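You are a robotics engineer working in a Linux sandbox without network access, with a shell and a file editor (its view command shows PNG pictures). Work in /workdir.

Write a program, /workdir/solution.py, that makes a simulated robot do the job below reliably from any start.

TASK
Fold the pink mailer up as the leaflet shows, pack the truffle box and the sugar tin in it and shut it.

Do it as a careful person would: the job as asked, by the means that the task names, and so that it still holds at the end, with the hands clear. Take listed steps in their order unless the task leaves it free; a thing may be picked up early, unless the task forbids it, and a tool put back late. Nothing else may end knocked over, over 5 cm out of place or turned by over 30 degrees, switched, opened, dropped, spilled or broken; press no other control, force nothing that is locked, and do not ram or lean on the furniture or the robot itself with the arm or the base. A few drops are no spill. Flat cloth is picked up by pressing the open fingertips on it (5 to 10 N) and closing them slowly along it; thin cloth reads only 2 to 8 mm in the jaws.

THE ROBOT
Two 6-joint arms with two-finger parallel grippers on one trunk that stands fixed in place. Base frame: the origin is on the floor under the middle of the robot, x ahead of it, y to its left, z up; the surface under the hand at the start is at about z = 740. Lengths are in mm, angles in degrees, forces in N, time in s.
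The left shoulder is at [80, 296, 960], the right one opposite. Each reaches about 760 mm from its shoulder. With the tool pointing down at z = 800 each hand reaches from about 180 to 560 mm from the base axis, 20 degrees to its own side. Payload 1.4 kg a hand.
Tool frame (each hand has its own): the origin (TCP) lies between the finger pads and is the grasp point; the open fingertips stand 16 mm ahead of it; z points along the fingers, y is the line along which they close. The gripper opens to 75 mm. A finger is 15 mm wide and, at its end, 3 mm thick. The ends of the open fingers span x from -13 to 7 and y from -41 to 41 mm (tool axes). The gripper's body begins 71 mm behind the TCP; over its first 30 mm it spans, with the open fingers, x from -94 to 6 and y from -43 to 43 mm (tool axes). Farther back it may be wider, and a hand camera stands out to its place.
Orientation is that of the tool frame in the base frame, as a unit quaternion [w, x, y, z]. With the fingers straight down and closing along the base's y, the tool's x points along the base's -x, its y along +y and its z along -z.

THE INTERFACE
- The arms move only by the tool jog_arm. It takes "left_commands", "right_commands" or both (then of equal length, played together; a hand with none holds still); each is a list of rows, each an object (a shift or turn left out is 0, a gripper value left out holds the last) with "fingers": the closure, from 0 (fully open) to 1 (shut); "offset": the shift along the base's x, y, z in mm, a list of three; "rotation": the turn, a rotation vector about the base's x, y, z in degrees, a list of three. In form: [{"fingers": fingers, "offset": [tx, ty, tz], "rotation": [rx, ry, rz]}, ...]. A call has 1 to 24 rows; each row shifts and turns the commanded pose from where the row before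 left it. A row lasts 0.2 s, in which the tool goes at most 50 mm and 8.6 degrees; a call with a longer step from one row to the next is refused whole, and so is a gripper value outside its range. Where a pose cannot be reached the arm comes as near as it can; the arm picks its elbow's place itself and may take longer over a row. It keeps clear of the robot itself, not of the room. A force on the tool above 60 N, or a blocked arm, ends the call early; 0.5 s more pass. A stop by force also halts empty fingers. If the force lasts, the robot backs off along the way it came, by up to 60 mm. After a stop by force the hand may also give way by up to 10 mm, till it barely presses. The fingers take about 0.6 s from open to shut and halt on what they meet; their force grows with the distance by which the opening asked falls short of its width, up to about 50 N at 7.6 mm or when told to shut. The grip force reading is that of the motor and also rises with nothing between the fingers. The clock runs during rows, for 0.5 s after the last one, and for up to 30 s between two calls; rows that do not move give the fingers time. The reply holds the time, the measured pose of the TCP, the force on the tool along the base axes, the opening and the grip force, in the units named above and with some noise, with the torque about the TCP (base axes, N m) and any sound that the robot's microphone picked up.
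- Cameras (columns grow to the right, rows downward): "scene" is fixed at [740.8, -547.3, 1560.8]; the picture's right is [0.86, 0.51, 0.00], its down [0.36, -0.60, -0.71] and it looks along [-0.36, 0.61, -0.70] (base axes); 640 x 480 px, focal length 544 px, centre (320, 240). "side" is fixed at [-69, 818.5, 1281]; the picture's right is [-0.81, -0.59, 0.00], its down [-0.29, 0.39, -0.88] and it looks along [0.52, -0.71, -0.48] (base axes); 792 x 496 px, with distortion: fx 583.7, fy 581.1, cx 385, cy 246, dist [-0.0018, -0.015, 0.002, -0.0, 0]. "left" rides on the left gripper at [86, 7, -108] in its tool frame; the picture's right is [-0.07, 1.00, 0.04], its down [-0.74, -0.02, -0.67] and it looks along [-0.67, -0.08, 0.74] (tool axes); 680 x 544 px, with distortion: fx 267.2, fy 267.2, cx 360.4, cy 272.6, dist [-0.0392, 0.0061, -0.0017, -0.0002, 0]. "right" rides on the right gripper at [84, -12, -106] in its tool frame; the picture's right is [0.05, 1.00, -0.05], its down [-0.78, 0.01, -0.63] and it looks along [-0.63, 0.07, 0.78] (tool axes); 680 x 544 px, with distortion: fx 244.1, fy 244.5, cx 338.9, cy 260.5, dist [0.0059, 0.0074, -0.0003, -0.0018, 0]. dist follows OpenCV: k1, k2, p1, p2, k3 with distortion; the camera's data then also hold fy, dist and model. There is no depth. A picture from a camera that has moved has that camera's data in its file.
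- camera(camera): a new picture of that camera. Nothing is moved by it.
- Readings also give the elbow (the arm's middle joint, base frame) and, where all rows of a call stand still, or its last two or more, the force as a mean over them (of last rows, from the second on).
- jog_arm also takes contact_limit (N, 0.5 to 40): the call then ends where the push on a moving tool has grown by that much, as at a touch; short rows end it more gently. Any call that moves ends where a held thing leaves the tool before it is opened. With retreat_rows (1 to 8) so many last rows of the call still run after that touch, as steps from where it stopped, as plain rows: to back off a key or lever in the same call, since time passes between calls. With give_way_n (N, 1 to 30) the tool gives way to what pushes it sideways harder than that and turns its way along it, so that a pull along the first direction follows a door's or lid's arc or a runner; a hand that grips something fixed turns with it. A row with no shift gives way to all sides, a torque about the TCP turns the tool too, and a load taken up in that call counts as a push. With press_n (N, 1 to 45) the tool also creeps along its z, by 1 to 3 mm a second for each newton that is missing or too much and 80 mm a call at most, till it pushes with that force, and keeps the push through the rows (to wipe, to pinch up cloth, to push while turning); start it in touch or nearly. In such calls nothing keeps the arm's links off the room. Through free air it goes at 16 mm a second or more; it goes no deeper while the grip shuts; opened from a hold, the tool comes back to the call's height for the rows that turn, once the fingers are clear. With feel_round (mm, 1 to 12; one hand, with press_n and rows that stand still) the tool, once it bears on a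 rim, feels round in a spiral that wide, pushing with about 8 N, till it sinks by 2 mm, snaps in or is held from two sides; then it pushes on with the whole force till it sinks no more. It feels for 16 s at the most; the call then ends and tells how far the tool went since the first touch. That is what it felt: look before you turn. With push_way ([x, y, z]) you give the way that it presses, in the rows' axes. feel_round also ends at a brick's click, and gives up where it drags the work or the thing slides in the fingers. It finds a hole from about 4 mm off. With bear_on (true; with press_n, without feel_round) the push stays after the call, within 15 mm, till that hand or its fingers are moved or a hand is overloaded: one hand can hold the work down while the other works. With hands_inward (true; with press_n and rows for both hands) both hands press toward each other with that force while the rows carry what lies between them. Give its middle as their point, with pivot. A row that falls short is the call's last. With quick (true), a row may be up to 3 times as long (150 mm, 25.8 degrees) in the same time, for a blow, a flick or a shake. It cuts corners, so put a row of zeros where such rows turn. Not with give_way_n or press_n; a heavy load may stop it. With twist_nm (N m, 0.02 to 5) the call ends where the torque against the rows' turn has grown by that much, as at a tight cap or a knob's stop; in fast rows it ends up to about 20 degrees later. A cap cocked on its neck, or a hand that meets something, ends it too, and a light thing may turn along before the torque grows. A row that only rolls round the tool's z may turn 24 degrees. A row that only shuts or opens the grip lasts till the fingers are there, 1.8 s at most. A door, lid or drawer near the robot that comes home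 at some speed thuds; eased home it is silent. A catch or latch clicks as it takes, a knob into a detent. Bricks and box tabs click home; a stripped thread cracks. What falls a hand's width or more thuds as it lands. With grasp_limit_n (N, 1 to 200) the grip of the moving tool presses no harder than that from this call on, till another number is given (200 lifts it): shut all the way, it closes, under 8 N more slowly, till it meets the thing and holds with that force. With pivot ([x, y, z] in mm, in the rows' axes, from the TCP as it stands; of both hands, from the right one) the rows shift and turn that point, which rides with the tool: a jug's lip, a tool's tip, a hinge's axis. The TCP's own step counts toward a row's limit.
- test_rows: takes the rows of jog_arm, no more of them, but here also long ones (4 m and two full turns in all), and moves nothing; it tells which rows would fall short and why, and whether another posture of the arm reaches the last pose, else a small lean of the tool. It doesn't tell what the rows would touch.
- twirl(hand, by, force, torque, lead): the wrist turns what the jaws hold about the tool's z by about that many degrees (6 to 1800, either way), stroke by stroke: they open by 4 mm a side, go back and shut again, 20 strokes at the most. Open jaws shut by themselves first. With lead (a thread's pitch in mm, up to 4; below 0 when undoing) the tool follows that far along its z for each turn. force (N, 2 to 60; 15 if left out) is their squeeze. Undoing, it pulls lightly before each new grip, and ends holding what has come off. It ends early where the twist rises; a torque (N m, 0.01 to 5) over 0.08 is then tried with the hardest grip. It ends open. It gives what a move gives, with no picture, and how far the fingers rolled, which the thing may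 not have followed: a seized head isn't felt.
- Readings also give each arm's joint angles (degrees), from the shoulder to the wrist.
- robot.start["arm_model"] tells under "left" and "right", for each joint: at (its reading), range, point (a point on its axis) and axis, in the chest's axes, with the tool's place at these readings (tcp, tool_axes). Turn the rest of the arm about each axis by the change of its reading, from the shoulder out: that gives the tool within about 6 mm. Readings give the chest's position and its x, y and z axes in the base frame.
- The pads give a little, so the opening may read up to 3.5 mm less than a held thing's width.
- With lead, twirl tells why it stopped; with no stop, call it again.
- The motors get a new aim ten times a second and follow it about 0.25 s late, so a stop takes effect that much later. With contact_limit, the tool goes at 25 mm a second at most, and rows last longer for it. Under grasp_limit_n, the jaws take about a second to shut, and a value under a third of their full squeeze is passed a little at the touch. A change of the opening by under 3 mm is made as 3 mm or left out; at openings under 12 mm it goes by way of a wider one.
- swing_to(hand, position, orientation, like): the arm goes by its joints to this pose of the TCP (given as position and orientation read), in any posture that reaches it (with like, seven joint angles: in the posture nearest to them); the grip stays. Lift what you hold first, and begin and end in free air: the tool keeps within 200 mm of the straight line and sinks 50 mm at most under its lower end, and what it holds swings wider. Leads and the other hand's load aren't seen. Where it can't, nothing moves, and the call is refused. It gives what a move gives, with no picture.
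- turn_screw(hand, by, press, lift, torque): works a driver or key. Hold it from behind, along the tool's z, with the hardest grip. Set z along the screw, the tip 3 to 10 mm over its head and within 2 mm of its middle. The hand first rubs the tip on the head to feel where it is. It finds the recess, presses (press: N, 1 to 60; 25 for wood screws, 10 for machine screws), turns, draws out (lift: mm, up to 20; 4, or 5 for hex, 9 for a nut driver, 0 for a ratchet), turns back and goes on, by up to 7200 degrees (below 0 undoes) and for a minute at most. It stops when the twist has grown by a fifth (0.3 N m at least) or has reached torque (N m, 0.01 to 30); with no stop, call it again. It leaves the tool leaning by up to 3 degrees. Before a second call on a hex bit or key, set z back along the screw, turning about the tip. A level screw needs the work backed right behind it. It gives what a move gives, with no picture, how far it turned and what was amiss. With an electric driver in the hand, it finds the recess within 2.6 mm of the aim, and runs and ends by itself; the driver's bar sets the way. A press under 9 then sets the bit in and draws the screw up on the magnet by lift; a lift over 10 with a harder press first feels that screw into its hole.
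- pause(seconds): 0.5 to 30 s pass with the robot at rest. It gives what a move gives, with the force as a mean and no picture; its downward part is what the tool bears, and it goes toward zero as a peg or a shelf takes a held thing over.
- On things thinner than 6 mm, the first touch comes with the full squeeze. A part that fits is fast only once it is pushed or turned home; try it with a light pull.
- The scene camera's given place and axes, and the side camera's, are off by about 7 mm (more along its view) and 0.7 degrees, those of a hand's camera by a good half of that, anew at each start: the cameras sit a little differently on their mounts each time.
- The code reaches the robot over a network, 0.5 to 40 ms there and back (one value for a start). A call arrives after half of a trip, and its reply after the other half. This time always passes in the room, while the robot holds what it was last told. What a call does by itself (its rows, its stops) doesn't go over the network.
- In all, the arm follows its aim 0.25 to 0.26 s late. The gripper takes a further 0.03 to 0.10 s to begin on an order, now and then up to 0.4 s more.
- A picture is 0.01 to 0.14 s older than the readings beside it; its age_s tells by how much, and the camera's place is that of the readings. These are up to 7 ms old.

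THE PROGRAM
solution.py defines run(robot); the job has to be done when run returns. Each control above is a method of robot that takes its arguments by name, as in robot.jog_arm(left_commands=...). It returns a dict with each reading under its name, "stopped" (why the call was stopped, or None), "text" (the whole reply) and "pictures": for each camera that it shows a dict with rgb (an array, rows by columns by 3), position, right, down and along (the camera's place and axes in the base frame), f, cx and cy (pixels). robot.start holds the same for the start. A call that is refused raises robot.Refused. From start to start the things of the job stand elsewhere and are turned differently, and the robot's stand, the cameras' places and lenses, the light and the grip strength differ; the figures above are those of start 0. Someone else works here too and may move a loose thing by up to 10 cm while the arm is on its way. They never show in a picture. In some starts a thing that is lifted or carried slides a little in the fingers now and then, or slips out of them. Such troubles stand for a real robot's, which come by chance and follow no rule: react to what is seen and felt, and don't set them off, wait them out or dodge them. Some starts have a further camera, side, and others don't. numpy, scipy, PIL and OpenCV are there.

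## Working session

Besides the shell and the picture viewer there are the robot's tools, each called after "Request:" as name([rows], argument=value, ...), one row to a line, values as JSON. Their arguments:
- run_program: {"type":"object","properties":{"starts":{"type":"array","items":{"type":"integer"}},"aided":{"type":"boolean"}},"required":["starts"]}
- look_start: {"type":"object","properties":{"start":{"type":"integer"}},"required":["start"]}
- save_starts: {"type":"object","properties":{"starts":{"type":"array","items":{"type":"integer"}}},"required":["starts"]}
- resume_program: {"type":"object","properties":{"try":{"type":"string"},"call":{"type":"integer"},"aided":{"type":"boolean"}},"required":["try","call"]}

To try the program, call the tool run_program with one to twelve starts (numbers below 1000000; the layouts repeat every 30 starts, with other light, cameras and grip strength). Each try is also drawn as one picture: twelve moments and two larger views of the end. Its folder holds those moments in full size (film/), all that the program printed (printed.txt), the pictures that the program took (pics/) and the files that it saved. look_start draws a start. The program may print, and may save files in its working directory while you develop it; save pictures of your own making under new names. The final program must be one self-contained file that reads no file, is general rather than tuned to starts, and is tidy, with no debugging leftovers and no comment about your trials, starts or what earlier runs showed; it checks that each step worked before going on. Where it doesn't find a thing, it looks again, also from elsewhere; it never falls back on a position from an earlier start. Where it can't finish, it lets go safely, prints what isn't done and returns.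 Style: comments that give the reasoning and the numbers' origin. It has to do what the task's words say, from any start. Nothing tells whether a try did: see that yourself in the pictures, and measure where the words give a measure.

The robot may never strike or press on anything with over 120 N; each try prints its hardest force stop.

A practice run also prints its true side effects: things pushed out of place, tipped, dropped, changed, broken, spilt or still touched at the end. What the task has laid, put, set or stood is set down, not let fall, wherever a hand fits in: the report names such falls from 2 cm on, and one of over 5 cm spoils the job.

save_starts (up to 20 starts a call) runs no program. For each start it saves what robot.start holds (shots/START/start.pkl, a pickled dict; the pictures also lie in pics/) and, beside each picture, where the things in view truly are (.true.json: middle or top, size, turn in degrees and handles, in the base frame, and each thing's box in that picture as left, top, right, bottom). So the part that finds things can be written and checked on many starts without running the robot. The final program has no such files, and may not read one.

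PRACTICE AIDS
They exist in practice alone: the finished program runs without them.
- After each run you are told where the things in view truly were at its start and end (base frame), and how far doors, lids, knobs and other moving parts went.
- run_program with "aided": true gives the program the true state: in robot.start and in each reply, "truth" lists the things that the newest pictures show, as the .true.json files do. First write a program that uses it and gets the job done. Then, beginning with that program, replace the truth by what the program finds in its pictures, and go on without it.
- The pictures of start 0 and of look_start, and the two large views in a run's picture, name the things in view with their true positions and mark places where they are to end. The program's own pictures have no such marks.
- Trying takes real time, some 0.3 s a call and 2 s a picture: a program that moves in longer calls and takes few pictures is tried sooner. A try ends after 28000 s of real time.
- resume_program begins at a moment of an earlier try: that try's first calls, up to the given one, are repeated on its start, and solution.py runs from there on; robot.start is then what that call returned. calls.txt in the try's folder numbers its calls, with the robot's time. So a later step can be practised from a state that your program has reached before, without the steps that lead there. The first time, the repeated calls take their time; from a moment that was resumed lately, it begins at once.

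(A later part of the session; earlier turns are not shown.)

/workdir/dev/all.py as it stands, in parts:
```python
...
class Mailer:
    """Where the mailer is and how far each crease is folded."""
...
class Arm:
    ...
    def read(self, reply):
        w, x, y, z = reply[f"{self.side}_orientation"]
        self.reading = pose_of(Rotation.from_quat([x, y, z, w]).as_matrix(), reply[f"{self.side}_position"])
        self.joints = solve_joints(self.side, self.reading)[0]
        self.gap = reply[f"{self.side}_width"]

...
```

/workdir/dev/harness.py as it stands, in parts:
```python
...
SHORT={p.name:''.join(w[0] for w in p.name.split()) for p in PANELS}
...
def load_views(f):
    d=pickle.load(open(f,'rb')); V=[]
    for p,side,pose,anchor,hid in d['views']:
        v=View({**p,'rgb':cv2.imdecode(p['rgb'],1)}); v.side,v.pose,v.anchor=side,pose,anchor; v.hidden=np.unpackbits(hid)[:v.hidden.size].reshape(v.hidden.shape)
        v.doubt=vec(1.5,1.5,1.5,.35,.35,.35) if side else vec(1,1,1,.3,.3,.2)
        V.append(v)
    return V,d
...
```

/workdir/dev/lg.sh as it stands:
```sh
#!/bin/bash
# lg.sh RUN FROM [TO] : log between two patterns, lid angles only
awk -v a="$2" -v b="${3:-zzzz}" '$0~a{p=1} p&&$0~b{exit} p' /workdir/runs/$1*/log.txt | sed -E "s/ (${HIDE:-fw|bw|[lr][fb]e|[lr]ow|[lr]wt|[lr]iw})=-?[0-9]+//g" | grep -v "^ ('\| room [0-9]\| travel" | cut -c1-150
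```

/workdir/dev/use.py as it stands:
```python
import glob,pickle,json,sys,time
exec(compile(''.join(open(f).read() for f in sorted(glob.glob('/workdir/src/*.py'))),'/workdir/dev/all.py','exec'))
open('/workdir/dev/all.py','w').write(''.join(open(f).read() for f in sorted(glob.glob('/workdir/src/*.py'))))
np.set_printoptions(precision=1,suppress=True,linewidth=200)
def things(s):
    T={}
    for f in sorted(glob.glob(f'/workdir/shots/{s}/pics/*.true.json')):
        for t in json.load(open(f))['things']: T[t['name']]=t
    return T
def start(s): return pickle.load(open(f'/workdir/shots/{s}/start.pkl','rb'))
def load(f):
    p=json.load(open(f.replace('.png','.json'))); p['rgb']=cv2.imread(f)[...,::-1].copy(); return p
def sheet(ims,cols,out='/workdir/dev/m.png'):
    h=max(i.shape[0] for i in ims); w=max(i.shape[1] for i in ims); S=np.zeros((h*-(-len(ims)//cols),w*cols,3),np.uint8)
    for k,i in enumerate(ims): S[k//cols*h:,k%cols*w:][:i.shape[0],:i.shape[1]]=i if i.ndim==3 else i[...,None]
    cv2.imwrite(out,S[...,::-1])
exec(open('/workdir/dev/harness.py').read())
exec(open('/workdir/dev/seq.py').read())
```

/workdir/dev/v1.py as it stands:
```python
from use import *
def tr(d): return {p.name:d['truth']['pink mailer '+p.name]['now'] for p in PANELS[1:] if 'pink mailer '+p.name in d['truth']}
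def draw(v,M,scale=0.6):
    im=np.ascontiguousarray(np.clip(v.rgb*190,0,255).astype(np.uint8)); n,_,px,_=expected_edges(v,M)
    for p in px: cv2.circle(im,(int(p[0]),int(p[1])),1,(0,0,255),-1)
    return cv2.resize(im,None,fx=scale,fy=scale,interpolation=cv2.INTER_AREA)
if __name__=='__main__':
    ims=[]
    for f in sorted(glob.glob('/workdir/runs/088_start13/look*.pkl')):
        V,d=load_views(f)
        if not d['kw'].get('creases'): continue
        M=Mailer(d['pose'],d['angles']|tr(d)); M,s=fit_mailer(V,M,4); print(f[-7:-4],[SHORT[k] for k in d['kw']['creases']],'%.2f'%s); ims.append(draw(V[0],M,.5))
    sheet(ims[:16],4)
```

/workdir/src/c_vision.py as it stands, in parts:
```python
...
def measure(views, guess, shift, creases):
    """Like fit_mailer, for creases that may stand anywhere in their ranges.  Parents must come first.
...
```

View /workdir/runs/107_start4/film.png

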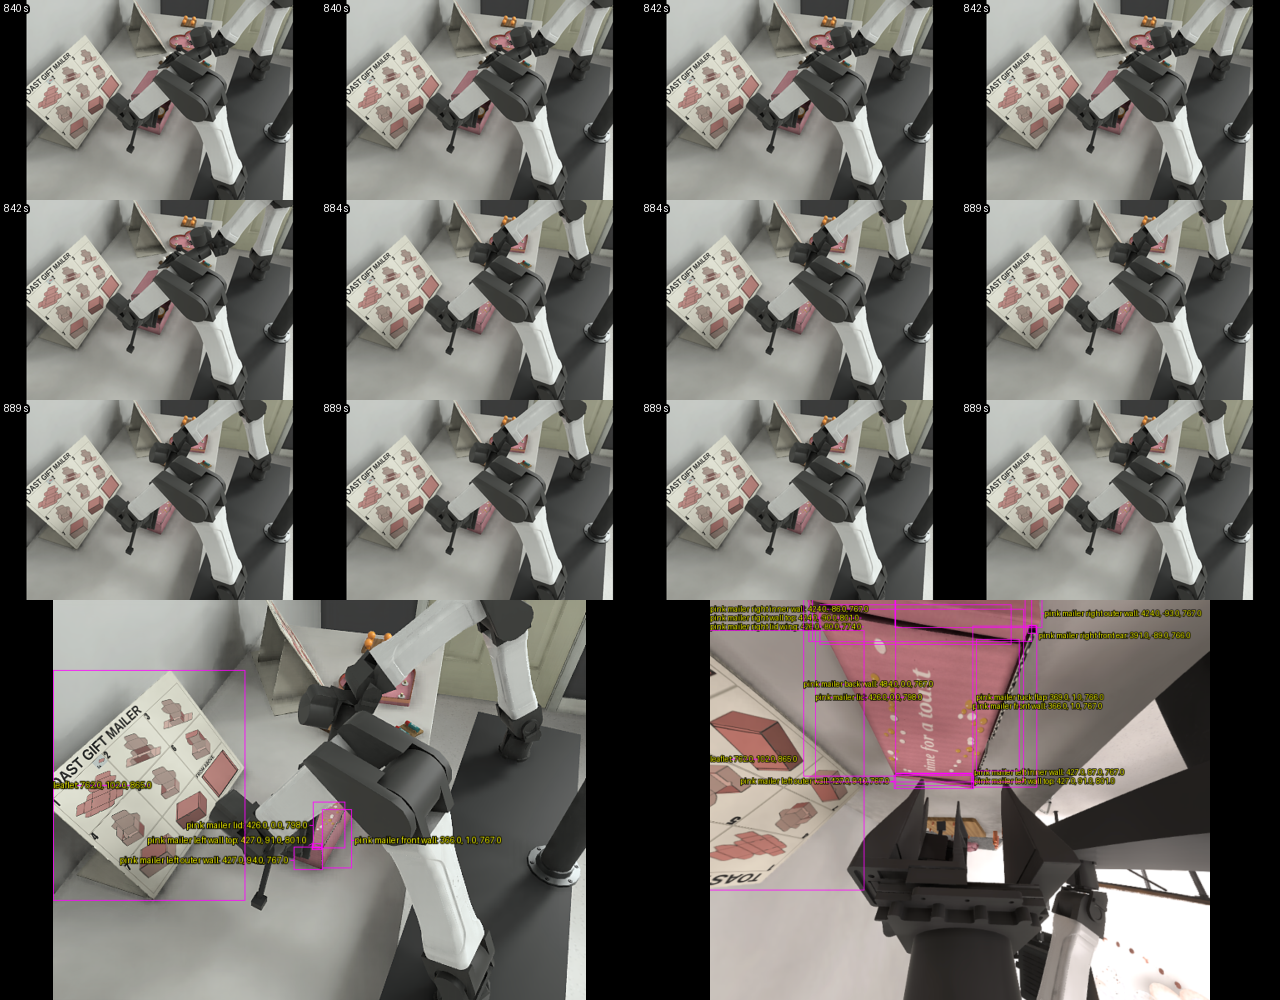

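```bash
cd /workdir; cat src/i_flaps.py
```

```text
# ------------------------------------------------------------------------------------------------
# Folding the tray.  The card keeps only a good half of any bend, somewhat more if it is held for some
# seconds.  So a flap that is to stand upright by itself has to be folded nearly flat first.
# ------------------------------------------------------------------------------------------------


def crease_torque(mailer, name, angle):
    """About what it takes (N mm) to bend a crease to this angle, as felt by the arm.  A crease is springy
    up to where it was bent before, a fresh one for 8 degrees, and it softens as it is bent farther."""
    rest = max(mailer.angles[name], 0)
    strength = PANEL[name].crease_length * np.interp(angle, (45, 110), (1.8, 1.0)) * (0.6 if "inner" in name else 1)
    return strength * np.clip((angle - rest) / ((30 if "inner" in name else 8) + 0.85 * rest), 0, 1)


def side_angles(side, outer, top, inner):
    return {f"{side} outer wall": outer, f"{side} wall top": top, f"{side} inner wall": inner}


def hook(mailer, arm, panel, tilt, pitch, gap=36):
    """Jaws that open across a crease on the table.  The aim's point is the tip of the outer finger's inner face."""
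    homeward = panel.axis * np.sign(mailer.way(*panel.axis) @ (arm_root(arm.side) - mailer.middle))
    axes = mailer.axes @ tool_axes(heading(homeward), tilt * panel.away + pitch * homeward)
    at = vec(2 + min(pitch, 4.5), math.copysign(gap / 2, axes[:, 1] @ mailer.way(*panel.away)), 16)
    return Aim(mailer.middle, axes, gap, at)


def scoop_stroke(mailer, arm, name, last, across, pitch, push):
    """A fingertip pushes on the cut edge of a flat flap and lifts it by friction."""
    panel, stages = PANEL[name], []
    spot, finger = panel.spot(panel.length, across), hook(mailer, arm, panel, 6, pitch)
    for angle in np.r_[0:10:2.5, steps(10, last, 5)]:
        state = mailer.folded({name: angle})
        force = state.way(*(crease_torque(mailer, name, angle) / panel.length * EZ - push * panel.away), on=name)
        stages.append((finger.but(point=state.point(*spot, on=name), force=force), state))
    # The flap follows the finger back, instead of snapping.
    behind, rest = mailer.way(*panel.away), mailer.folded({name: last / 2})
    back = [(aim.but(force=0.3 * aim.force), state) for aim, state in stages[::-2] if state.angles[name] > 0.6 * last]
    return [(stages[0][0].slack(8 * behind + 30 * EZ), mailer), *stages, *back,
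            (finger.but(point=rest.point(*spot, on=name) + 10 * behind + 30 * EZ), rest)]


def fold_stroke(mailer, arm, name, last, across, pitch, tilt):
    """A finger gets behind the edge of a flap that stands off the table, and folds it over."""
    panel, stages = PANEL[name], []
    for angle in steps(mailer.angles[name], last, 8):
        state, finger = mailer.folded({name: angle}), hook(mailer, arm, panel, np.interp(angle, (40, 90), (tilt, 12)), pitch)
        depth = min(0.27, 0.6 * sin(min(angle, 90))) * panel.length
        normal = state.way(*EZ, on=name)
        # At first the flap's edge bears on the finger's face, later the fingertip on the flap's face.
        inward, push = (finger.axes[:, 2], finger.axes[:, 1]) if angle < 78 else (-state.way(*panel.away, on=name), normal)
        force = push / (push @ normal) * crease_torque(mailer, name, angle) / (panel.length - 8)
        stages.append((finger.but(point=state.point(*panel.spot(panel.length, across), on=name) + depth * inward,
                                  force=force), state))
    # The flap follows the finger back, instead of snapping up.
    back = [(aim.slack(), state) for aim, state in stages[::-2] if state.angles[name] > 0.6 * last]
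    behind = stages[0][0].slack(mailer.way(*panel.away) * 10)
    return [(behind.but(30 * EZ), mailer), (behind, mailer), *stages, *back, (back[-1][0].but(35 * EZ), back[-1][1])]


def holds_for(name):
    return partial(floor_holds, rows=(85, 40, 20)) if PANEL[name].parent == "back wall" else floor_holds


def scoop(rig, arm, name, last, acrosses, seconds):
    """Lifts a flat flap off the table.  That takes up to 3 N, so with a friction of 0.6 a push of 5 N.  From
    about 10 N on the soft fingertip rides up over the edge.  A further attempt tries another push."""
    push = (6.8, 8.4, 5.6, 10, 7.5)[rig.attempt % 5]
    plans = (partial(scoop_stroke, arm=arm, name=name, last=last, across=across, pitch=pitch, push=push)
             for pitch in (8, 0, 16, 24) for across in acrosses)
    start, at_edge, *aims = set_up(rig, arm, plans, [name], holds_for(name))
    highest = int(np.argmax([aim.point[2] for aim in aims[:-1]]))
    behind = rig.mailer.way(*PANEL[name].away)
    # The fingertip sticks to the table, so it may only just touch it on its way to the edge.
    outside = at_edge.slack(5 * behind)
    work(rig, arm, start, outside.but(6 * EZ), outside.but(-1.5 * EZ), speed=12)
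    floor = np.clip((arm.point - outside.point)[2] - 1.5, -4, 0) * EZ
    work(rig, arm, at_edge.but(floor, force=at_edge.force - 2.5 * EZ), speed=4, rest=2)
    show(rig, arm)
    found = floor + behind * np.clip((arm.point - at_edge.point) @ behind, -5, 1)
    drive(rig, arm, [aim.but(found) for aim in aims[:highest + 1]], 1, 1.5, speed=12)
    rig.robot.pause(seconds=seconds)
    work(rig, arm, *aims[highest + 1:], speed=20)
    finish_stroke(rig, arm, {name: 0.47 * last})


def fold_over(rig, arm, name, last, acrosses, seconds):
    """Folds a flap that stands off the table to the angle `last`, and keeps it there for a while."""
    plans = (partial(fold_stroke, arm=arm, name=name, last=last, across=across, pitch=pitch, tilt=tilt)
             for tilt in (12, 2) for pitch in (20, 35, 5) for across in acrosses[::-1])
    aims = set_up(rig, arm, plans, [name], holds_for(name))
    deepest = max(k for k, aim in enumerate(aims) if aim.force.any())
    work(rig, arm, *aims[:deepest + 1], speed=12)
    # Beyond 135 degrees the front wall's ears meet the sides, and each degree takes about a newton more.
    # The push slants as far as the table's friction allows, or the fingertip would slide toward the crease.
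    down = rig.mailer.way(*-EZ - 0.12 * PANEL[name].away)
    while (missing := last - rig.mailer.angle_to(name, arm.point)) > 1 and arm.aim.force[2] > -34:
        rig.move(arm, arm.aim.but(force=arm.aim.force + np.clip(missing, 2, 7) * down))
    rig.robot.pause(seconds=seconds)
    show(rig, arm); truth(rig, arm.side)
    work(rig, arm, *aims[deepest + 1:], speed=20)
    finish_stroke(rig, arm, {name: 0.6 * last} | {panel.name: -15 for panel in PANELS if panel.parent == name})


def crease_front_wall(rig, arm):
    fold_over(rig, arm, "front wall", 152, [x * arm.sign for x in (26, 50)], 6)


def lift_back_ear(rig, arm):
    scoop(rig, arm, f"{arm.side} back ear", 50, [85], 1)


def crease_back_ear(rig, arm):
    fold_over(rig, arm, f"{arm.side} back ear", 148, [85], 5)


def crease_side(rig, arm):
    scoop(rig, arm, f"{arm.side} inner wall", 66, [0, -15], 6)


def raise_stroke(mailer, side, last, lean, slant):
    """Takes the inner wall by its faces and pulls the outer wall up by it, till the hand leans inward by `lean`."""
    outer, top, name = side_angles(side, 0, 0, 0)
    panel, fold = PANEL[name], mailer.angles[name]
    z, x = -panel.away * cos(slant) + EY * sin(slant), -EY * cos(slant) - panel.away * sin(slant)

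    def stage(angle, gap, off=0, pull=0):
        state = mailer.folded({outer: angle, name: min(fold, 90 + lean - angle - mailer.angles[top])})
        point = state.point(*panel.spot(42, 0) + HALF_CARD * EZ - off * z, on=name)
        force = state.way(0, 0, pull * crease_torque(mailer, outer, angle) / (INNER_X - OUTER_X), on=outer)
        return Aim(point, state.frame(name)[:3, :3] @ np.c_[x, np.cross(z, x), z], gap, force=force), state

    first, rest = mailer.angles[outer], 0.58 * last
    return [stage(first, 26, 40), stage(first, 26), *(stage(angle, 0, pull=1) for angle in steps(first, last, 6)),
            *(stage(angle, 0) for angle in steps(last - 8, rest, 8)), stage(rest, 36), stage(rest, 36), stage(rest, 36, 45)]


def raise_side(rig, arm):
    walls = list(side_angles(arm.side, 0, 0, 0))
    plans = (partial(raise_stroke, side=arm.side, last=88, lean=lean, slant=slant) for lean in (25, 15, 5) for slant in (10, 32))
    start, astride, *aims = set_up(rig, arm, plans, walls)
    highest = max(k for k, aim in enumerate(aims) if aim.force.any())
    rig.move(arm, start, astride, speed=15)
    rig.move(arm, aims[0], rest=3)
    drive(rig, arm, aims[:highest + 1], 3, 3)
    rig.robot.pause(seconds=6)
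    work(rig, arm, *aims[highest + 1:])
    finish_stroke(rig, arm, {walls[0]: 49, walls[2]: rig.mailer.bend(walls[2])})


def turn_stroke(mailer, name, last, slant):
    """Takes an upright ear by its faces from above and turns it round its crease.  A pure twist does not
    tip the wall that it hangs on.  The wrist slants away from the crease."""
    panel = PANEL[name]
    z, x = EY * cos(slant) - panel.away * sin(slant), -panel.away * cos(slant) - EY * sin(slant)

    def stage(angle, gap, off=0):
        state = mailer.folded({name: angle, panel.parent: min(mailer.angles[panel.parent], 92 if angle > 20 else 180)})
        axes = state.folded({name: max(angle, 0)}).frame(name)[:3, :3] @ np.c_[x, np.cross(z, x), z]
        return Aim(state.point(*panel.spot(40, -100) + HALF_CARD * EZ, on=name) - off * axes[:, 2], axes, gap), state

    # The wrist cannot turn much more than 150 degrees, so a flap that is bent backward is first pushed straight.
    first, rest = mailer.angles[name], 0.6 * last
    return [stage(first, 56, 50), stage(first, 56), stage(max(first, 0), 56),
            *(stage(angle, 0) for angle in np.r_[steps(max(first, 0), last, 7.5), steps(last, rest, 7.5)]),
            stage(rest, 24), stage(rest, 24), stage(rest, 24, 50)]


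def crease_front_ear(rig, arm):
    name = f"{arm.side} front ear"
    plans = (partial(turn_stroke, name=name, last=150, slant=slant) for slant in (15, 22, 8, 0, 30))
    start, astride, straight, *aims = set_up(rig, arm, plans, [name], partial(floor_holds, columns=(70, 130)))
    deepest = int(np.argmax([norm(rotvec_of(aim.axes @ start.axes.T)) for aim in aims]))
    rig.move(arm, start, astride, straight, speed=15)
    rig.move(arm, aims[0], rest=3)
    work(rig, arm, *aims[:deepest + 1])
    rig.robot.pause(seconds=6)
    show(rig, arm); truth(rig, arm.side)
    work(rig, arm, *aims[deepest + 1:])
    finish_stroke(rig, arm, {"front wall": min(rig.mailer.angles["front wall"], 92), name: 88})


def ear_grip(mailer, side, slant, angle, gap, off=0):
    """A stage with the jaws on a back ear, while the back wall stands at this angle.  For the first half
    of the way the ear swivels in the grip; then the hand turns with it, away from the lid."""
    ear = f"{side} back ear"
    state = mailer.folded({"back wall": angle, ear: np.interp(angle, (10, 45), (mailer.angles[ear], 90))})
    axes = mailer.axes @ tool_axes(-90, (0, -max(slant * (1 - angle / 96), angle - 48)))
    point = state.point(*PANEL[ear].spot(41, 102) + HALF_CARD * EZ, on=ear)
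    return Aim(point - off * axes[:, 2], axes, gap, PAD), state


def tip_stroke(mailer, side, slant):
    """Tips the whole blank up by a back ear, round the front wall's crease.  Its weight adds 100 N mm."""
    crease = mailer.point(0, -WALL_Y, 0)

    def stage(angle, gap, off=0, pull=0):
        tipped = Mailer(motion(np.r_[0, 0, 0, mailer.way(angle, 0, 0)], crease) @ mailer.pose, mailer.angles | {"front wall": angle})
        aim, state = ear_grip(tipped, side, slant, 0, gap, off)
        lever = np.cross(mailer.way(1, 0, 0), aim.point - crease)
        return aim.but(force=pull * lever / (lever @ lever) * (crease_torque(mailer, "front wall", angle) + 100)), state

    return [stage(0, 36, 45), stage(0, 36), *(stage(angle, 0, pull=1) for angle in steps(0, 40, 4)),
            *(stage(angle, 0) for angle in (30, 20, 10, 0)), stage(0, 30), stage(0, 30), stage(0, 30, 45)]


def lift_front_wall(rig, arm):
    """This crease is too long and stiff for a fingertip's friction.  So the wall is held down, and the rest lifted."""
    plans = (partial(tip_stroke, side=arm.side, slant=slant) for slant in (0, 8, 16, 24))
    start, astride, *aims = set_up(rig, arm, plans, [f"{arm.side} back ear"],
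                                   partial(floor_holds, rows=(-92,), columns=(20, 45, 0, 60), gaps=(20,)))
    rig.move(arm, start, astride, speed=15)
    rig.move(arm, astride.but(gap=0), rest=3)
    drive(rig, arm, aims[:-7], 2, 2)
    rig.robot.pause(seconds=3)
    show(rig, arm); truth(rig, "scene")
    work(rig, arm, *aims[-7:-5])
    let_go(rig, rig.other(arm))
    rig.move(arm, *aims[-5:], speed=15)
    rig.mailer = rig.mailer.folded({"front wall": 18})
    look(rig, *rig.arms, creases=["front wall"])


def pull_stroke(mailer, side, slant):
    """Pulls the back wall half way up by an ear.  The lid's weight and the swivelling add 250 N mm."""
    first, stages = max(mailer.angles["back wall"], 0), []
    for angle in steps(first, max(48, first + 4), 4):
        aim, state = ear_grip(mailer, side, slant, angle, 0)
        lever = np.cross(mailer.way(1, 0, 0), aim.point - mailer.point(0, WALL_Y, 0))
        stages.append((aim.but(force=lever / (lever @ lever) * (crease_torque(mailer, "back wall", angle) + 250)), state))
    return [ear_grip(mailer, side, slant, first, 36, 45), ear_grip(mailer, side, slant, first, 36), *stages]


def raise_back_wall(rig, arm):
    """Leaves the hand pushing a back ear down on the base.  That holds the back wall upright, and the tray too."""
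    ear, half_way = f"{arm.side} back ear", max(48, rig.mailer.angles["back wall"] + 4)
    plans = (partial(pull_stroke, side=arm.side, slant=slant) for slant in (0, 8, 16, 24))
    start, astride, *aims = set_up(rig, arm, plans, [ear])
    rig.move(arm, start, astride, speed=15)
    rig.move(arm, astride.but(gap=0), rest=5, grasp_limit_n=16)
    drive(rig, arm, aims, 2, 4)
    work(rig, arm, aims[-1].but(force=-5 * EZ), grasp_limit_n=200)
    rig.mailer = rig.mailer.folded({"back wall": half_way, ear: 90})
    let_go(rig, rig.other(arm))
    rig.park(rig.other(arm))
    # With the lid off the table there may be room for the tray at a better place.
    if not is_at(rig, goal := work_place(rig), 1.5):
        slide(rig, {arm: arm.aim}, moves_to(rig, goal))
    show(rig, arm); truth(rig, "scene")
    rig.move(arm, *(tilted(rig, arm.aim, angle, 12) for angle in steps(0, 92 - half_way, 6)))
    show(rig, arm); truth(rig, "scene")
    # With the ear on the base the wall leans in by 2 degrees, and the wings would be in the side walls' way.
    rig.move(arm, Aim(arm.point, arm.pose[:3, :3], 0, PAD, -6 * EZ))
    rig.mailer = rig.mailer.folded({"back wall": 92})
    hold_back_wall(rig, arm)
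    show(rig, arm); truth(rig, "scene")


def tilted(rig, aim, angle, press):
    """An aim that is turned round the back wall's crease and presses down."""
    turn = motion(np.r_[0, 0, 0, rig.mailer.way(angle, 0, 0)], rig.mailer.point(0, WALL_Y, 0))
    return aim.carried(turn).but(force=-press * EZ)


def hold_back_wall(rig, arm):
    hold = tilted(rig, arm.aim, 88 - rig.mailer.angles["back wall"], 7)
    rig.move(arm, hold, speed=4)
    rig.mailer = rig.mailer.folded({"back wall": 88})
    arm.way_out = [hold.slack(), *[hold.slack().but(gap=30)] * 2, hold.slack(-50 * hold.axes[:, 2]).but(gap=30)]


def plumb_stroke(mailer, side, lean):
    """Takes the front wall between the jaws for a moment, which leaves it at 88 degrees.  The side's top
    only fits if it stands between 86 (else the ear is too high) and 90."""
    sign, state = SIDES[side], mailer.folded({"front wall": 88})
    axes = mailer.axes @ tool_axes(90 - 90 * sign, (lean * sign, -2))
    grip = Aim(state.point(55 * sign, -114, 0, on="front wall"), axes, 0, PAD)
    return [(grip.but(-40 * axes[:, 2], gap=36), mailer), (grip.but(gap=36), mailer), (grip, state)]


def plumb_walls(rig, arm):
    plans = (partial(plumb_stroke, side=arm.side, lean=lean) for lean in (10, 16, 22, 30))
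    start, astride, grip = set_up(rig, arm, plans, ["front wall"], creases=["back wall"])
    debug("back wall", rig.mailer.angles["back wall"]); truth(rig, "scene")
    for _ in range(3):
        if abs(rig.mailer.angles["back wall"] - 87.5) < 2:
            break
        hold_back_wall(rig, rig.other(arm))
        look(rig, arm, creases=["back wall"])
        debug("back wall", rig.mailer.angles["back wall"]); truth(rig, "scene")
    rig.move(arm, start, astride, grip, speed=15, rest=2)
    rig.move(arm, astride, astride, start)
    rig.mailer = rig.mailer.folded({"front wall": min(rig.mailer.angles["front wall"], 88)})


def roll_stroke(mailer, side, across, slant):
    """One finger pushes a side up till it leans on the front and back walls, and wipes it over the ears.
    With the other finger behind the outer wall the hand then rolls the inner wall down."""
    walls = list(side_angles(side, 0, 0, 0))
    sign, first, panel = SIDES[side], vec(*(mailer.angles[wall] for wall in walls)), PANEL[walls[2]]

    def stage(angles, off=(0, 0)):
        state, fold = mailer.folded(side_angles(side, *angles)), angles[1] + angles[2]
        # Far from the creases the push would fold them before the outer wall is up.
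        radius, lean = np.interp(fold, (50, 130, 160), (22, 38, 52)), np.interp(sum(angles), (80, 190, 255), (35, 28, 0))
        late = np.clip((fold - 70) / 70, 0, 1)
        point = state.point(*panel.spot(radius + off[0], across + (6 - across) * late) - off[1] * EZ, on=panel.name)
        behind = OUTER_X + HALF_CARD + np.interp(fold, (80, 100, 130), (25, 0, 2))
        gap = min(OPEN, (behind - sign * place(inverse(mailer.pose), point)[0]) / cos(lean)) if fold > 75 else OPEN
        push = np.interp(angles[1] - first[1], (0, 12), (0, 125)) / (radius + 5) * np.interp(fold, (110, 140), (1, 0))
        force = state.way(*push * (EZ + 0.4 * panel.away), on=panel.name) - 2 * late * EZ
        axes = mailer.axes @ rot_y(sign * lean) @ tool_axes(-90, (0, -slant - (40 - slant) * late))
        return Aim(point, axes, gap, (6, sign * gap / 2, 16), force), state

    corners = [*np.maximum.accumulate([first, (90, first[1] + 6, first[2] + 12), (90, 16, 66), (90, 16, 130)]), (90, 55, 125)]
    return [stage(first, (70, 18)), stage(first, (0, 18)), stage(first),
            *(stage(angles) for leg in zip(corners, corners[1:]) for angles in steps(*leg, 8)[1:])]


def roll_side(rig, arm):
    plans = (partial(roll_stroke, side=arm.side, across=across, slant=slant) for across in (20, 14) for slant in (42, 45))
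    aims = set_up(rig, arm, plans, side_panels(arm.side), wall_holds)
    work(rig, arm, *aims, aims[-1].but(gap=0, at=aims[-1].at * vec(1, 0, 1) + arm.sign * ROLLED_WALL / 2 * EY), speed=16, rest=2)
    show(rig, arm); truth(rig, arm.side)
    rig.mailer = rig.mailer.folded(side_angles(arm.side, 90, 90, 90))


def palm_press(rig, arm, force, cant):
    """The palm presses on the rolled wall.  Shut jaws would take the load off it, so they are ajar and canted:
    a push that acts farther in makes the inner fingertip, 60 mm lower, hold the inner wall with the force
    `cant`.  Some forward push keeps the commanded hand away from the robot's body."""
    grip = wall_grip(rig.mailer, arm.side, 14, lean=-4)
    point = rig.mailer.point((87 - 60 * cant / force) * arm.sign, -38, WALL_HEIGHT)
    options = (Aim(point, grip.axes, grip.gap, place(inverse(grip.pose), point),
                   force * rig.mailer.way(-0.3 * share * arm.sign, share, -1)) for share in steps(0.1, 0.3, 0.02))
    return choose(options, lambda aim: [arm.shape_at(aim)[2]], enough=2)


def latch_side(rig, arm):
    """The roll leaves the wall's top steep and the tabs short of their slots.  It takes some 40 N on the top
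    to make both click home."""
    heard, astride = rig.clicks, wall_grip(rig.mailer, arm.side, 14)
    rig.move(arm, astride.but(6 * EZ), astride.but(force=-8 * EZ), speed=5, rest=1)
    for force, cant in ((44, 13), (48, 17), (48, 10), (50, 22), (50, 14)):
        rig.move(arm, wall_grip(rig.mailer, arm.side, 0).but(force=-8 * EZ), rest=2)
        truth(rig, arm.side)
        rig.move(arm, palm_press(rig, arm, 10, 10), rest=2)
        rig.move(arm, palm_press(rig, arm, force, cant), speed=15, rest=6)
        show(rig, arm); truth(rig, arm.side)
        if rig.clicks < heard + 2:
            rig.move(arm, *(palm_press(rig, arm, force, less) for less in np.linspace(cant, 0, 23)))
            show(rig, arm); truth(rig, arm.side)
        rig.move(arm, astride.but(force=-8 * EZ))
        if rig.clicks >= heard + 2:
            break
    free = wall_grip(rig.mailer, arm.side, 0).but(gap=44)
    rig.move(arm, astride, free, free.but(10 * EZ), free.but(70 * EZ - 30 * free.axes[:, 2]))
    if rig.clicks < heard + 2:
        raise Trouble(f"the tabs of the {arm.side} wall did not click")
    rig.latched.append(arm.side)


def astride_stroke(mailer, side):
    grip = wall_grip(mailer, side, 44, 8)
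    return [(grip.but(70 * EZ - 30 * grip.axes[:, 2]), mailer), (grip, mailer)]


def close_side(rig, arm):
    """Until one side is closed, the other hand has to keep the back wall up."""
    holder = rig.other(arm)
    if rig.mailer.bend(f"{arm.side} inner wall") > 155:
        holds = wall_holds if rig.latched else floor_holds
        rig.move(arm, *set_up(rig, arm, [partial(astride_stroke, side=arm.side)], side_panels(arm.side), holds))
    else:
        if not rig.latched:
            raise_back_wall(rig, holder)
            plumb_walls(rig, arm)
        roll_side(rig, arm)
    latch_side(rig, arm)
    if holder.side in rig.latched:  # Now that the walls are square, the first side's top can be pressed level.
        rig.move(holder, palm_press(rig, holder, 12, 4), palm_press(rig, holder, 30, 4), speed=15, rest=4)
    rig.mailer = rig.mailer.folded(dict.fromkeys(["front wall", "back wall", *side_panels(arm.side)], 90))
    finish_stroke(rig, arm, {"lid": 0})
```

```bash
cd /workdir/dev; HIDE=zz ./lg.sh 104_start13 "== fold the front wall" "== lift the left inner" | grep "==\|look\|TROUBLE\|TRUE" | cut -c1-110 | head -50
```

```text
== fold the front wall 0
#176 look rl 0.83 [427.1 2.6] -90.2
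 #184 TRUE [410, 0, 737] -90 fw=160 lfe=-76 lbe=90 rfe=-76 rbe=89
#189 look rl 0.81 [427.3 0.5] -90.2 fw=95(+0) lfe=-6(+37) rfe=-43(-0)
 #190 TRUE [410, -1, 737] -90 fw=95 lfe=-43 lbe=90 rfe=-43 rbe=89
== fold the left front ear 0
#195 look lr 0.77 [425.8 0.6] -90.5
 #201 TRUE [410, -1, 737] -91 fw=80 lfe=-34 lbe=90 rfe=-43 rbe=89
#206 look lr 0.92 [426.5 1. ] -90.4 fw=81(+0) lfe=-34(+0)
 #207 TRUE [410, 0, 737] -91 fw=80 lfe=-35 lbe=90 rfe=-43 rbe=89
== fold the front wall 1
#212 look rl 0.72 [427.2 0.9] -90.4
 #218 TRUE [410, 0, 737] -91 fw=154 lfe=-58 lbe=90 rfe=-58 rbe=89
#223 look rl 0.82 [427.6 0.6] -90.2 fw=95(+0) lfe=-6(+37) rfe=-42(+0)
 #224 TRUE [410, -1, 737] -91 fw=95 lfe=-43 lbe=90 rfe=-43 rbe=89
== fold the left front ear 1
#229 look lr 0.76 [426.7 0.6] -90.5
 #235 TRUE [410, -1, 737] -91 fw=95 lfe=5 lbe=90 rfe=-43 rbe=89
#240 look lr 0.91 [426.6 1.4] -90.4 fw=96(+0) lfe=5(-0)
 #241 TRUE [410, 0, 737] -90 fw=95 lfe=5 lbe=90 rfe=-43 rbe=89
== fold the left front ear 2
#245 look lr 0.82 [427.1 1.4] -90.4
 #251 TRUE [410, 0, 737] -91 fw=91 lfe=149 lbe=90 rfe=-43 rbe=89
#256 look lr 0.91 [427.3 1.6] -90.4 fw=92(+1) lfe=88(-0)
 #257 TRUE [411, 0, 737] -91 fw=92 lfe=88 lbe=90 rfe=-43 rbe=89
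== fold the right front ear 0
#263 look rl 0.98 [428.9 4.6] -90.2
 #269 TRUE [413, -1, 738] -90 1 fw=92 lfe=88 lbe=90 rfe=149 rbe=89 row=-1
#274 look rl 0.93 [429.2 1.6] -89.6 fw=93(+1) rfe=87(-1)
 #275 TRUE [413, -1, 737] -90 fw=92 lfe=88 lbe=90 rfe=88 rbe=89
```

```bash
cd /workdir/dev; cat > t1.py <<'EOF'
from v1 import *
import re
for run in glob.glob('/workdir/runs/104*'):
    L=open(run+'/log.txt').read().split('\n')
    for i,l in enumerate(L):
        m=re.match('== fold the (left|right) front ear',l)
        if not m: continue
        prev=[x for x in L[:i] if 'TRUE' in x][-1]; nx=[x for x in L[i:] if ' look ' in x][0]; n=int(nx.split()[0][1:])
        name=m[1]+' front ear'; V,d=load_views(run+'/look%03d.pkl'%n); M,s=measure(V,Mailer(d['pose'],d['angles']),4,[name])
        print(run[-7:],n,name,'guess %.0f got %.0f'%(d['angles'][name],M.angles[name]),re.findall(SHORT[name]+'=-?\d+',prev),'%.2f'%s)
EOF
python t1.py; cat ../src/j1_goods.py
```

```text
start19 197 left front ear guess -42 got -41 ['lfe=-42'] 0.82
start19 214 right front ear guess -43 got -41 ['rfe=-42'] 0.93
_start5 227 left front ear guess -35 got -39 ['lfe=-39'] 0.89
_start5 243 right front ear guess -39 got -39 ['rfe=-39'] 0.90
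_start4 186 left front ear guess -42 got -41 ['lfe=-42'] 0.87
_start4 203 right front ear guess -42 got -41 ['rfe=-42'] 0.89
start13 195 left front ear guess -6 got -41 ['lfe=-43'] 0.79
start13 229 left front ear guess -6 got -42 ['lfe=-43'] 0.83
start13 245 left front ear guess 5 got 5 ['lfe=5'] 0.82
start13 263 right front ear guess -42 got -42 ['rfe=-43'] 0.98
# ------------------------------------------------------------------------------------------------
# Handling the goods.
# ------------------------------------------------------------------------------------------------

GRIP_FORCE = {BOX: 10, TIN: 14}  # gentle, and still ten times their weight


def nearest_arms(rig, point):
    return sorted(rig.arms, key=lambda arm: norm(arm_root(arm.side) - point))


def seek(rig, name, near):
    """Looks for a good with all cameras, and then from above the table, part by part."""
    rig.park(*rig.arms)
    views = rig.all_views()
    targets = [vec(x, y, rig.table) for y in (330, -330, 0) for x in (380, 600)]
    targets.sort(key=lambda target: norm(target - near))
    while not (good := find_good(views, name, rig.table)):
        if not targets:
            raise Trouble(f"the {name} is not to be seen")
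        target = targets.pop(0)
        arm = nearest_arms(rig, target)[0]
        homeward = heading(arm_root(arm.side) - target)
        rig.bring({arm: sighting(target, tool_axes(homeward, 10 * vec(cos(homeward), sin(homeward))), 330)})
        views = [rig.view(arm)]
    rig.goods[name] = good


def grips(rig, good):
    """Ways to take a good across its width, with the fingertips 3 mm off the table.  The hand is best pitched
    by 22 degrees, as it has to be in the tray."""
    for tilt in (0,) if good.name == TIN else (0, 7, -7, 13, -13):
        for arm, pitch in itertools.product(nearest_arms(rig, good.middle), (22, 30, 14, 38)):
            homeward, lengthwise = heading(arm_root(arm.side) - good.middle), heading(good.pose[:, 0])
            for toward in homeward + vec(0, 25, -25, 50, -50, 80, -80) if good.name == TIN else (lengthwise, lengthwise + 180):
                axes = rot_z(toward) @ rot_x(tilt) @ tool_axes(0, (pitch, 0))
                height = max(12.5 + 30 * sin(abs(tilt)), good.size[2] / 2)
                yield arm, Aim((*good.middle[:2], rig.table + height), axes, min(OPEN, good.size[1] + 24), PAD)


def pull_nearer(rig, good):
    """Draws a good that no hand can take toward the robot, with the fingertips on its top."""
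    arm = nearest_arms(rig, rig.goods.pop(good.name).middle)[0]
    homeward = heading(arm_root(arm.side) - good.middle)
    ways = [90 * vec(cos(homeward + turn), sin(homeward + turn), 0) for turn in (0, 25, -25, 50, -50, 80, -80)]

    def room_of(option):
        press, way = option
        for share in (0.5, 1):
            corners = good.corners + share * way
            yield min(rig.surroundings.distance(corners).min(), rig.mailer.distance(corners).min(),
                      rig.surroundings.inside(corners).min()) - 10 * share
        yield from (rig.room(arm, aim) for aim in (press.slack(30 * EZ), press.but(way)))

    press, way = choose(itertools.product(presses(rig, arm, place(good.pose, good.size[2] * EZ), 3.5, 24), ways), room_of)
    rig.bring({arm: press.slack(30 * EZ)})
    rig.move(arm, press.slack(), press, press.but(way), press.slack(way), press.slack(way + 40 * EZ), speed=10)
    rig.goods[good.name] = good.carried(pose_of(np.eye(3), way))


def pick_up(rig, name):
    """Takes a good from the table and gives the arm that has it.  It is sought anew just above it,
    since someone may have moved it."""
    for _ in range(8):
        good = rig.goods[name]
        try:
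            arm, grip = choose(grips(rig, good), lambda way: (rig.room(way[0], way[1].but(up * EZ), touching=[name]) for up in (0, 50)))
        except Trouble:
            pull_nearer(rig, good)
            continue
        if norm(change_between(arm.aim.pose, grip.but(50 * EZ).pose)) > 15:
            rig.bring({arm: grip.but(50 * EZ)})
        seen = find_good([rig.view(arm)], name, rig.table)
        debug(name, good.middle, seen and seen.middle, seen and seen.size)
        if not seen:
            seek(rig, name, good.middle)
            continue
        rig.goods[name] = seen
        turn = wrap(2 * (heading(seen.pose[:, 0]) - heading(good.pose[:, 0]))) / 2 * (name == BOX)
        if norm(seen.middle - good.middle) > 12 or abs(turn) > 8:
            continue
        grip = grip.but(point=(*seen.middle[:2], grip.point[2]), axes=rot_z(turn) @ grip.axes)
        rig.move(arm, grip.but(35 * EZ), grip, speed=12)
        show(rig, arm)
        if arm.point[2] < grip.point[2] + 8:  # or else a finger has landed on something
            rig.move(arm, grip.but(gap=0), rest=6, grasp_limit_n=GRIP_FORCE[name])
            debug("width", arm.gap)
            if abs(arm.gap - seen.size[1]) < 8:
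                size = seen.size * (arm.gap + 1) / seen.size[1]
                arm.load, arm.taken_at = Good(name, size, inverse(arm.pose) @ rig.goods.pop(name).pose), grip.but(gap=arm.gap)
                rig.move(arm, arm.taken_at.but(25 * EZ), speed=15)
                return arm
        rig.move(arm, grip, grip, grip.but(50 * EZ), grasp_limit_n=200)
    raise Trouble(f"the {name} could not be picked up")


def is_held(arm):
    return abs(arm.gap - arm.load.size[1]) < 8


def check_load(rig, arm):
    """Measures how a good sits in the jaws now.  It may have slid along the pads, or out of them."""
    if not is_held(arm):
        raise Trouble(f"the {arm.load.name} has slipped out of the jaws")
    view, centred = rig.view(arm), pose_of(np.eye(3), -arm.load.middle[1] * EY)
    guess = arm.load.carried(arm.pose @ centred)
    fits = [fit_good(view, outline, guess, vec(8, 1, 3, 1, 4, 1, 0.02)) for outline in blobs(view, guess.name)
            if norm(outline.mean(0) - view.pixels(guess.middle)) < 80]
    good, miss = min([*fits, (guess, 0.05)], key=lambda fit: fit[1])
    debug("load", arm.load.middle, place(inverse(arm.pose), good.middle), miss)
    arm.load = good.carried(inverse(arm.pose))


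def release(rig, arm, among, *aims):
    among[arm.load.name], arm.load = arm.load.carried(arm.pose), None
    rig.move(arm, *aims, speed=15, grasp_limit_n=200)


def set_down(rig, arm, grip):
    rig.bring({arm: grip.but(25 * EZ)})
    rig.move(arm, grip.but(force=-1.5 * EZ), speed=12)
    free = grip.but(gap=min(OPEN, grip.gap + 20))
    release(rig, arm, rig.goods, free, free, free.but(50 * EZ))


def find_dropped(rig, good):
    """A good has slipped out of the jaws.  If that was over the tray and it shows in there, it is packed."""
    inside = [pixel for view in map(rig.view, rig.arms) for outline in blobs(view, good.name)
              for pixel in view.on_level(outline, rig.table + 20)
              if PANEL["base"].beyond(place(inverse(rig.mailer.pose), pixel)) < -10 and cv2.contourArea(outline) > 200]
    if len(rig.latched) == 2 and inside and PANEL["base"].beyond(place(inverse(rig.mailer.pose), good.middle)) < 30:
        rig.packed[good.name] = good
    else:
        seek(rig, good.name, good.middle)


def set_aside(rig, name, taken):
    """Moves a good to a free place near the robot, away from the points `taken`."""
    arm = pick_up(rig, name)
    check_load(rig, arm)
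    grip = arm.taken_at
    good = arm.load.carried(grip.pose)
    taken = np.vstack([taken, *(other.corners for other in rig.goods.values())])
    spots = sorted((vec(x, -y * arm.sign, good.middle[2]) for x in range(260, 660, 20) for y in range(200, 560, 20)),
                   key=lambda spot: norm(spot[:2] - (430, -330 * arm.sign)))
    moves = (motion(np.r_[spot - good.middle, 0, 0, turn], good.middle) for spot in spots for turn in (0, 30, -30, 60, -60))

    def room_of(move):
        corners = place(move, good.corners)
        yield min(cdist(corners[:, :2], taken[:, :2]).min() - 14, rig.surroundings.distance(corners).min() - 18,
                  rig.surroundings.inside(corners).min() - 25)
        yield from (rig.room(arm, grip.carried(move).but(up * EZ)) for up in (0, 50))

    set_down(rig, arm, grip.carried(choose(moves, room_of, enough=12)))


def box_stroke(mailer, arm, pitch):
    """The hand leans out of the lid's way, sets the box down and pushes it against the back wall."""
    tilt, (_, width, height) = 17, arm.load.size

    def stage(y, z, gap, at=arm.load.middle, pitch=pitch, tilt=tilt, force=(0, 0, 0)):
        axes = mailer.axes @ rot_x(tilt) @ tool_axes(90 - 90 * arm.sign, (pitch * arm.sign, 0))
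        return Aim(mailer.point(0, y, z), axes, gap, at, mailer.way(*force)), mailer

    down, face = HALF_CARD + (width * sin(tilt) + height * cos(tilt)) / 2, WALL_Y - HALF_CARD - width
    pushing = partial(stage, gap=0, at=TIP, pitch=16, tilt=14)
    return [stage(-8, 112, width), stage(6, 75, width), stage(18, down + 8, width), stage(18, down, width, force=(0, 0, -1.5)),
            stage(15, down, width + 16), stage(8, down + 32, width + 16),
            pushing(-18, 45), pushing(-20, 12), pushing(face - 4, 10, force=(0, 2, 0)), pushing(-8, 14), pushing(-20, 100)]


def tin_stroke(mailer, arm, pitch, box_width):
    """The tin goes down along the front wall.  Once it has settled it is slid back to the box, which leaves
    room for the tuck flap."""
    width, _, height = arm.load.size

    def stage(y, z, gap, force=(0, 0, 0)):
        axes = mailer.axes @ tool_axes(-90, (0, -pitch))
        return Aim(mailer.point(16 * arm.sign, y, z), axes, gap, arm.load.middle, mailer.way(*force)), mailer

    down, front = HALF_CARD + height / 2, HALF_CARD - WALL_Y + width / 2 + 1
    back = min(WALL_Y - box_width - width / 2, -18)
    return [stage(-22, 112, width), stage(-22, 56, width), stage(front, 46, width), stage(front, down, width, (0, 0, -1.5)),
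            stage(front + 2, down, width + 14), stage(front + 2, down, width), stage(back, down, width, (0, 1.2, 0)),
            stage(back, down, width + 14), stage(-24, 100, width + 14)]


def pack(rig, name):
    arm = pick_up(rig, name)
    pitch = -math.degrees(math.asin(arm.aim.axes[2, 0]))
    if name == BOX:
        plans = [partial(box_stroke, arm=arm, pitch=pitch + change) for change in (0, -6, 6)]
    else:
        plans = [partial(tin_stroke, arm=arm, pitch=pitch, box_width=rig.packed[BOX].size[1]) for pitch in (22, 25, 19)]
    aims = set_up(rig, arm, plans, [], rim_holds)
    correction = arm.correction
    check_load(rig, arm)
    arm.correction = correction
    aims = [aim.but(at=arm.load.middle) if aim.gap else aim for aim in aims]
    rig.move(arm, *aims[:4], speed=12)
    show(rig, arm); truth(rig, arm.side)
    release(rig, arm, rig.packed, aims[4], aims[4])
    truth(rig, arm.side)
    if name == TIN:
        rig.move(arm, aims[5].but(gap=0), rest=5, grasp_limit_n=GRIP_FORCE[TIN])
        rig.move(arm, aims[6].but(gap=0), speed=5, rest=1)
        show(rig, arm)
        rig.move(arm, aims[7], *aims[7:], speed=15, grasp_limit_n=200)
    else:
        rig.move(arm, *aims[5:-2], speed=10, rest=2)
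        show(rig, arm)
        rig.move(arm, *aims[-2:], speed=20)
    finish_stroke(rig, arm, {})

/workdir/dev/t1.py:10: SyntaxWarning: invalid escape sequence '\d'
  print(run[-7:],n,name,'guess %.0f got %.0f'%(d['angles'][name],M.angles[name]),re.findall(SHORT[name]+'=-?\d+',prev),'%.2f'%s)
```

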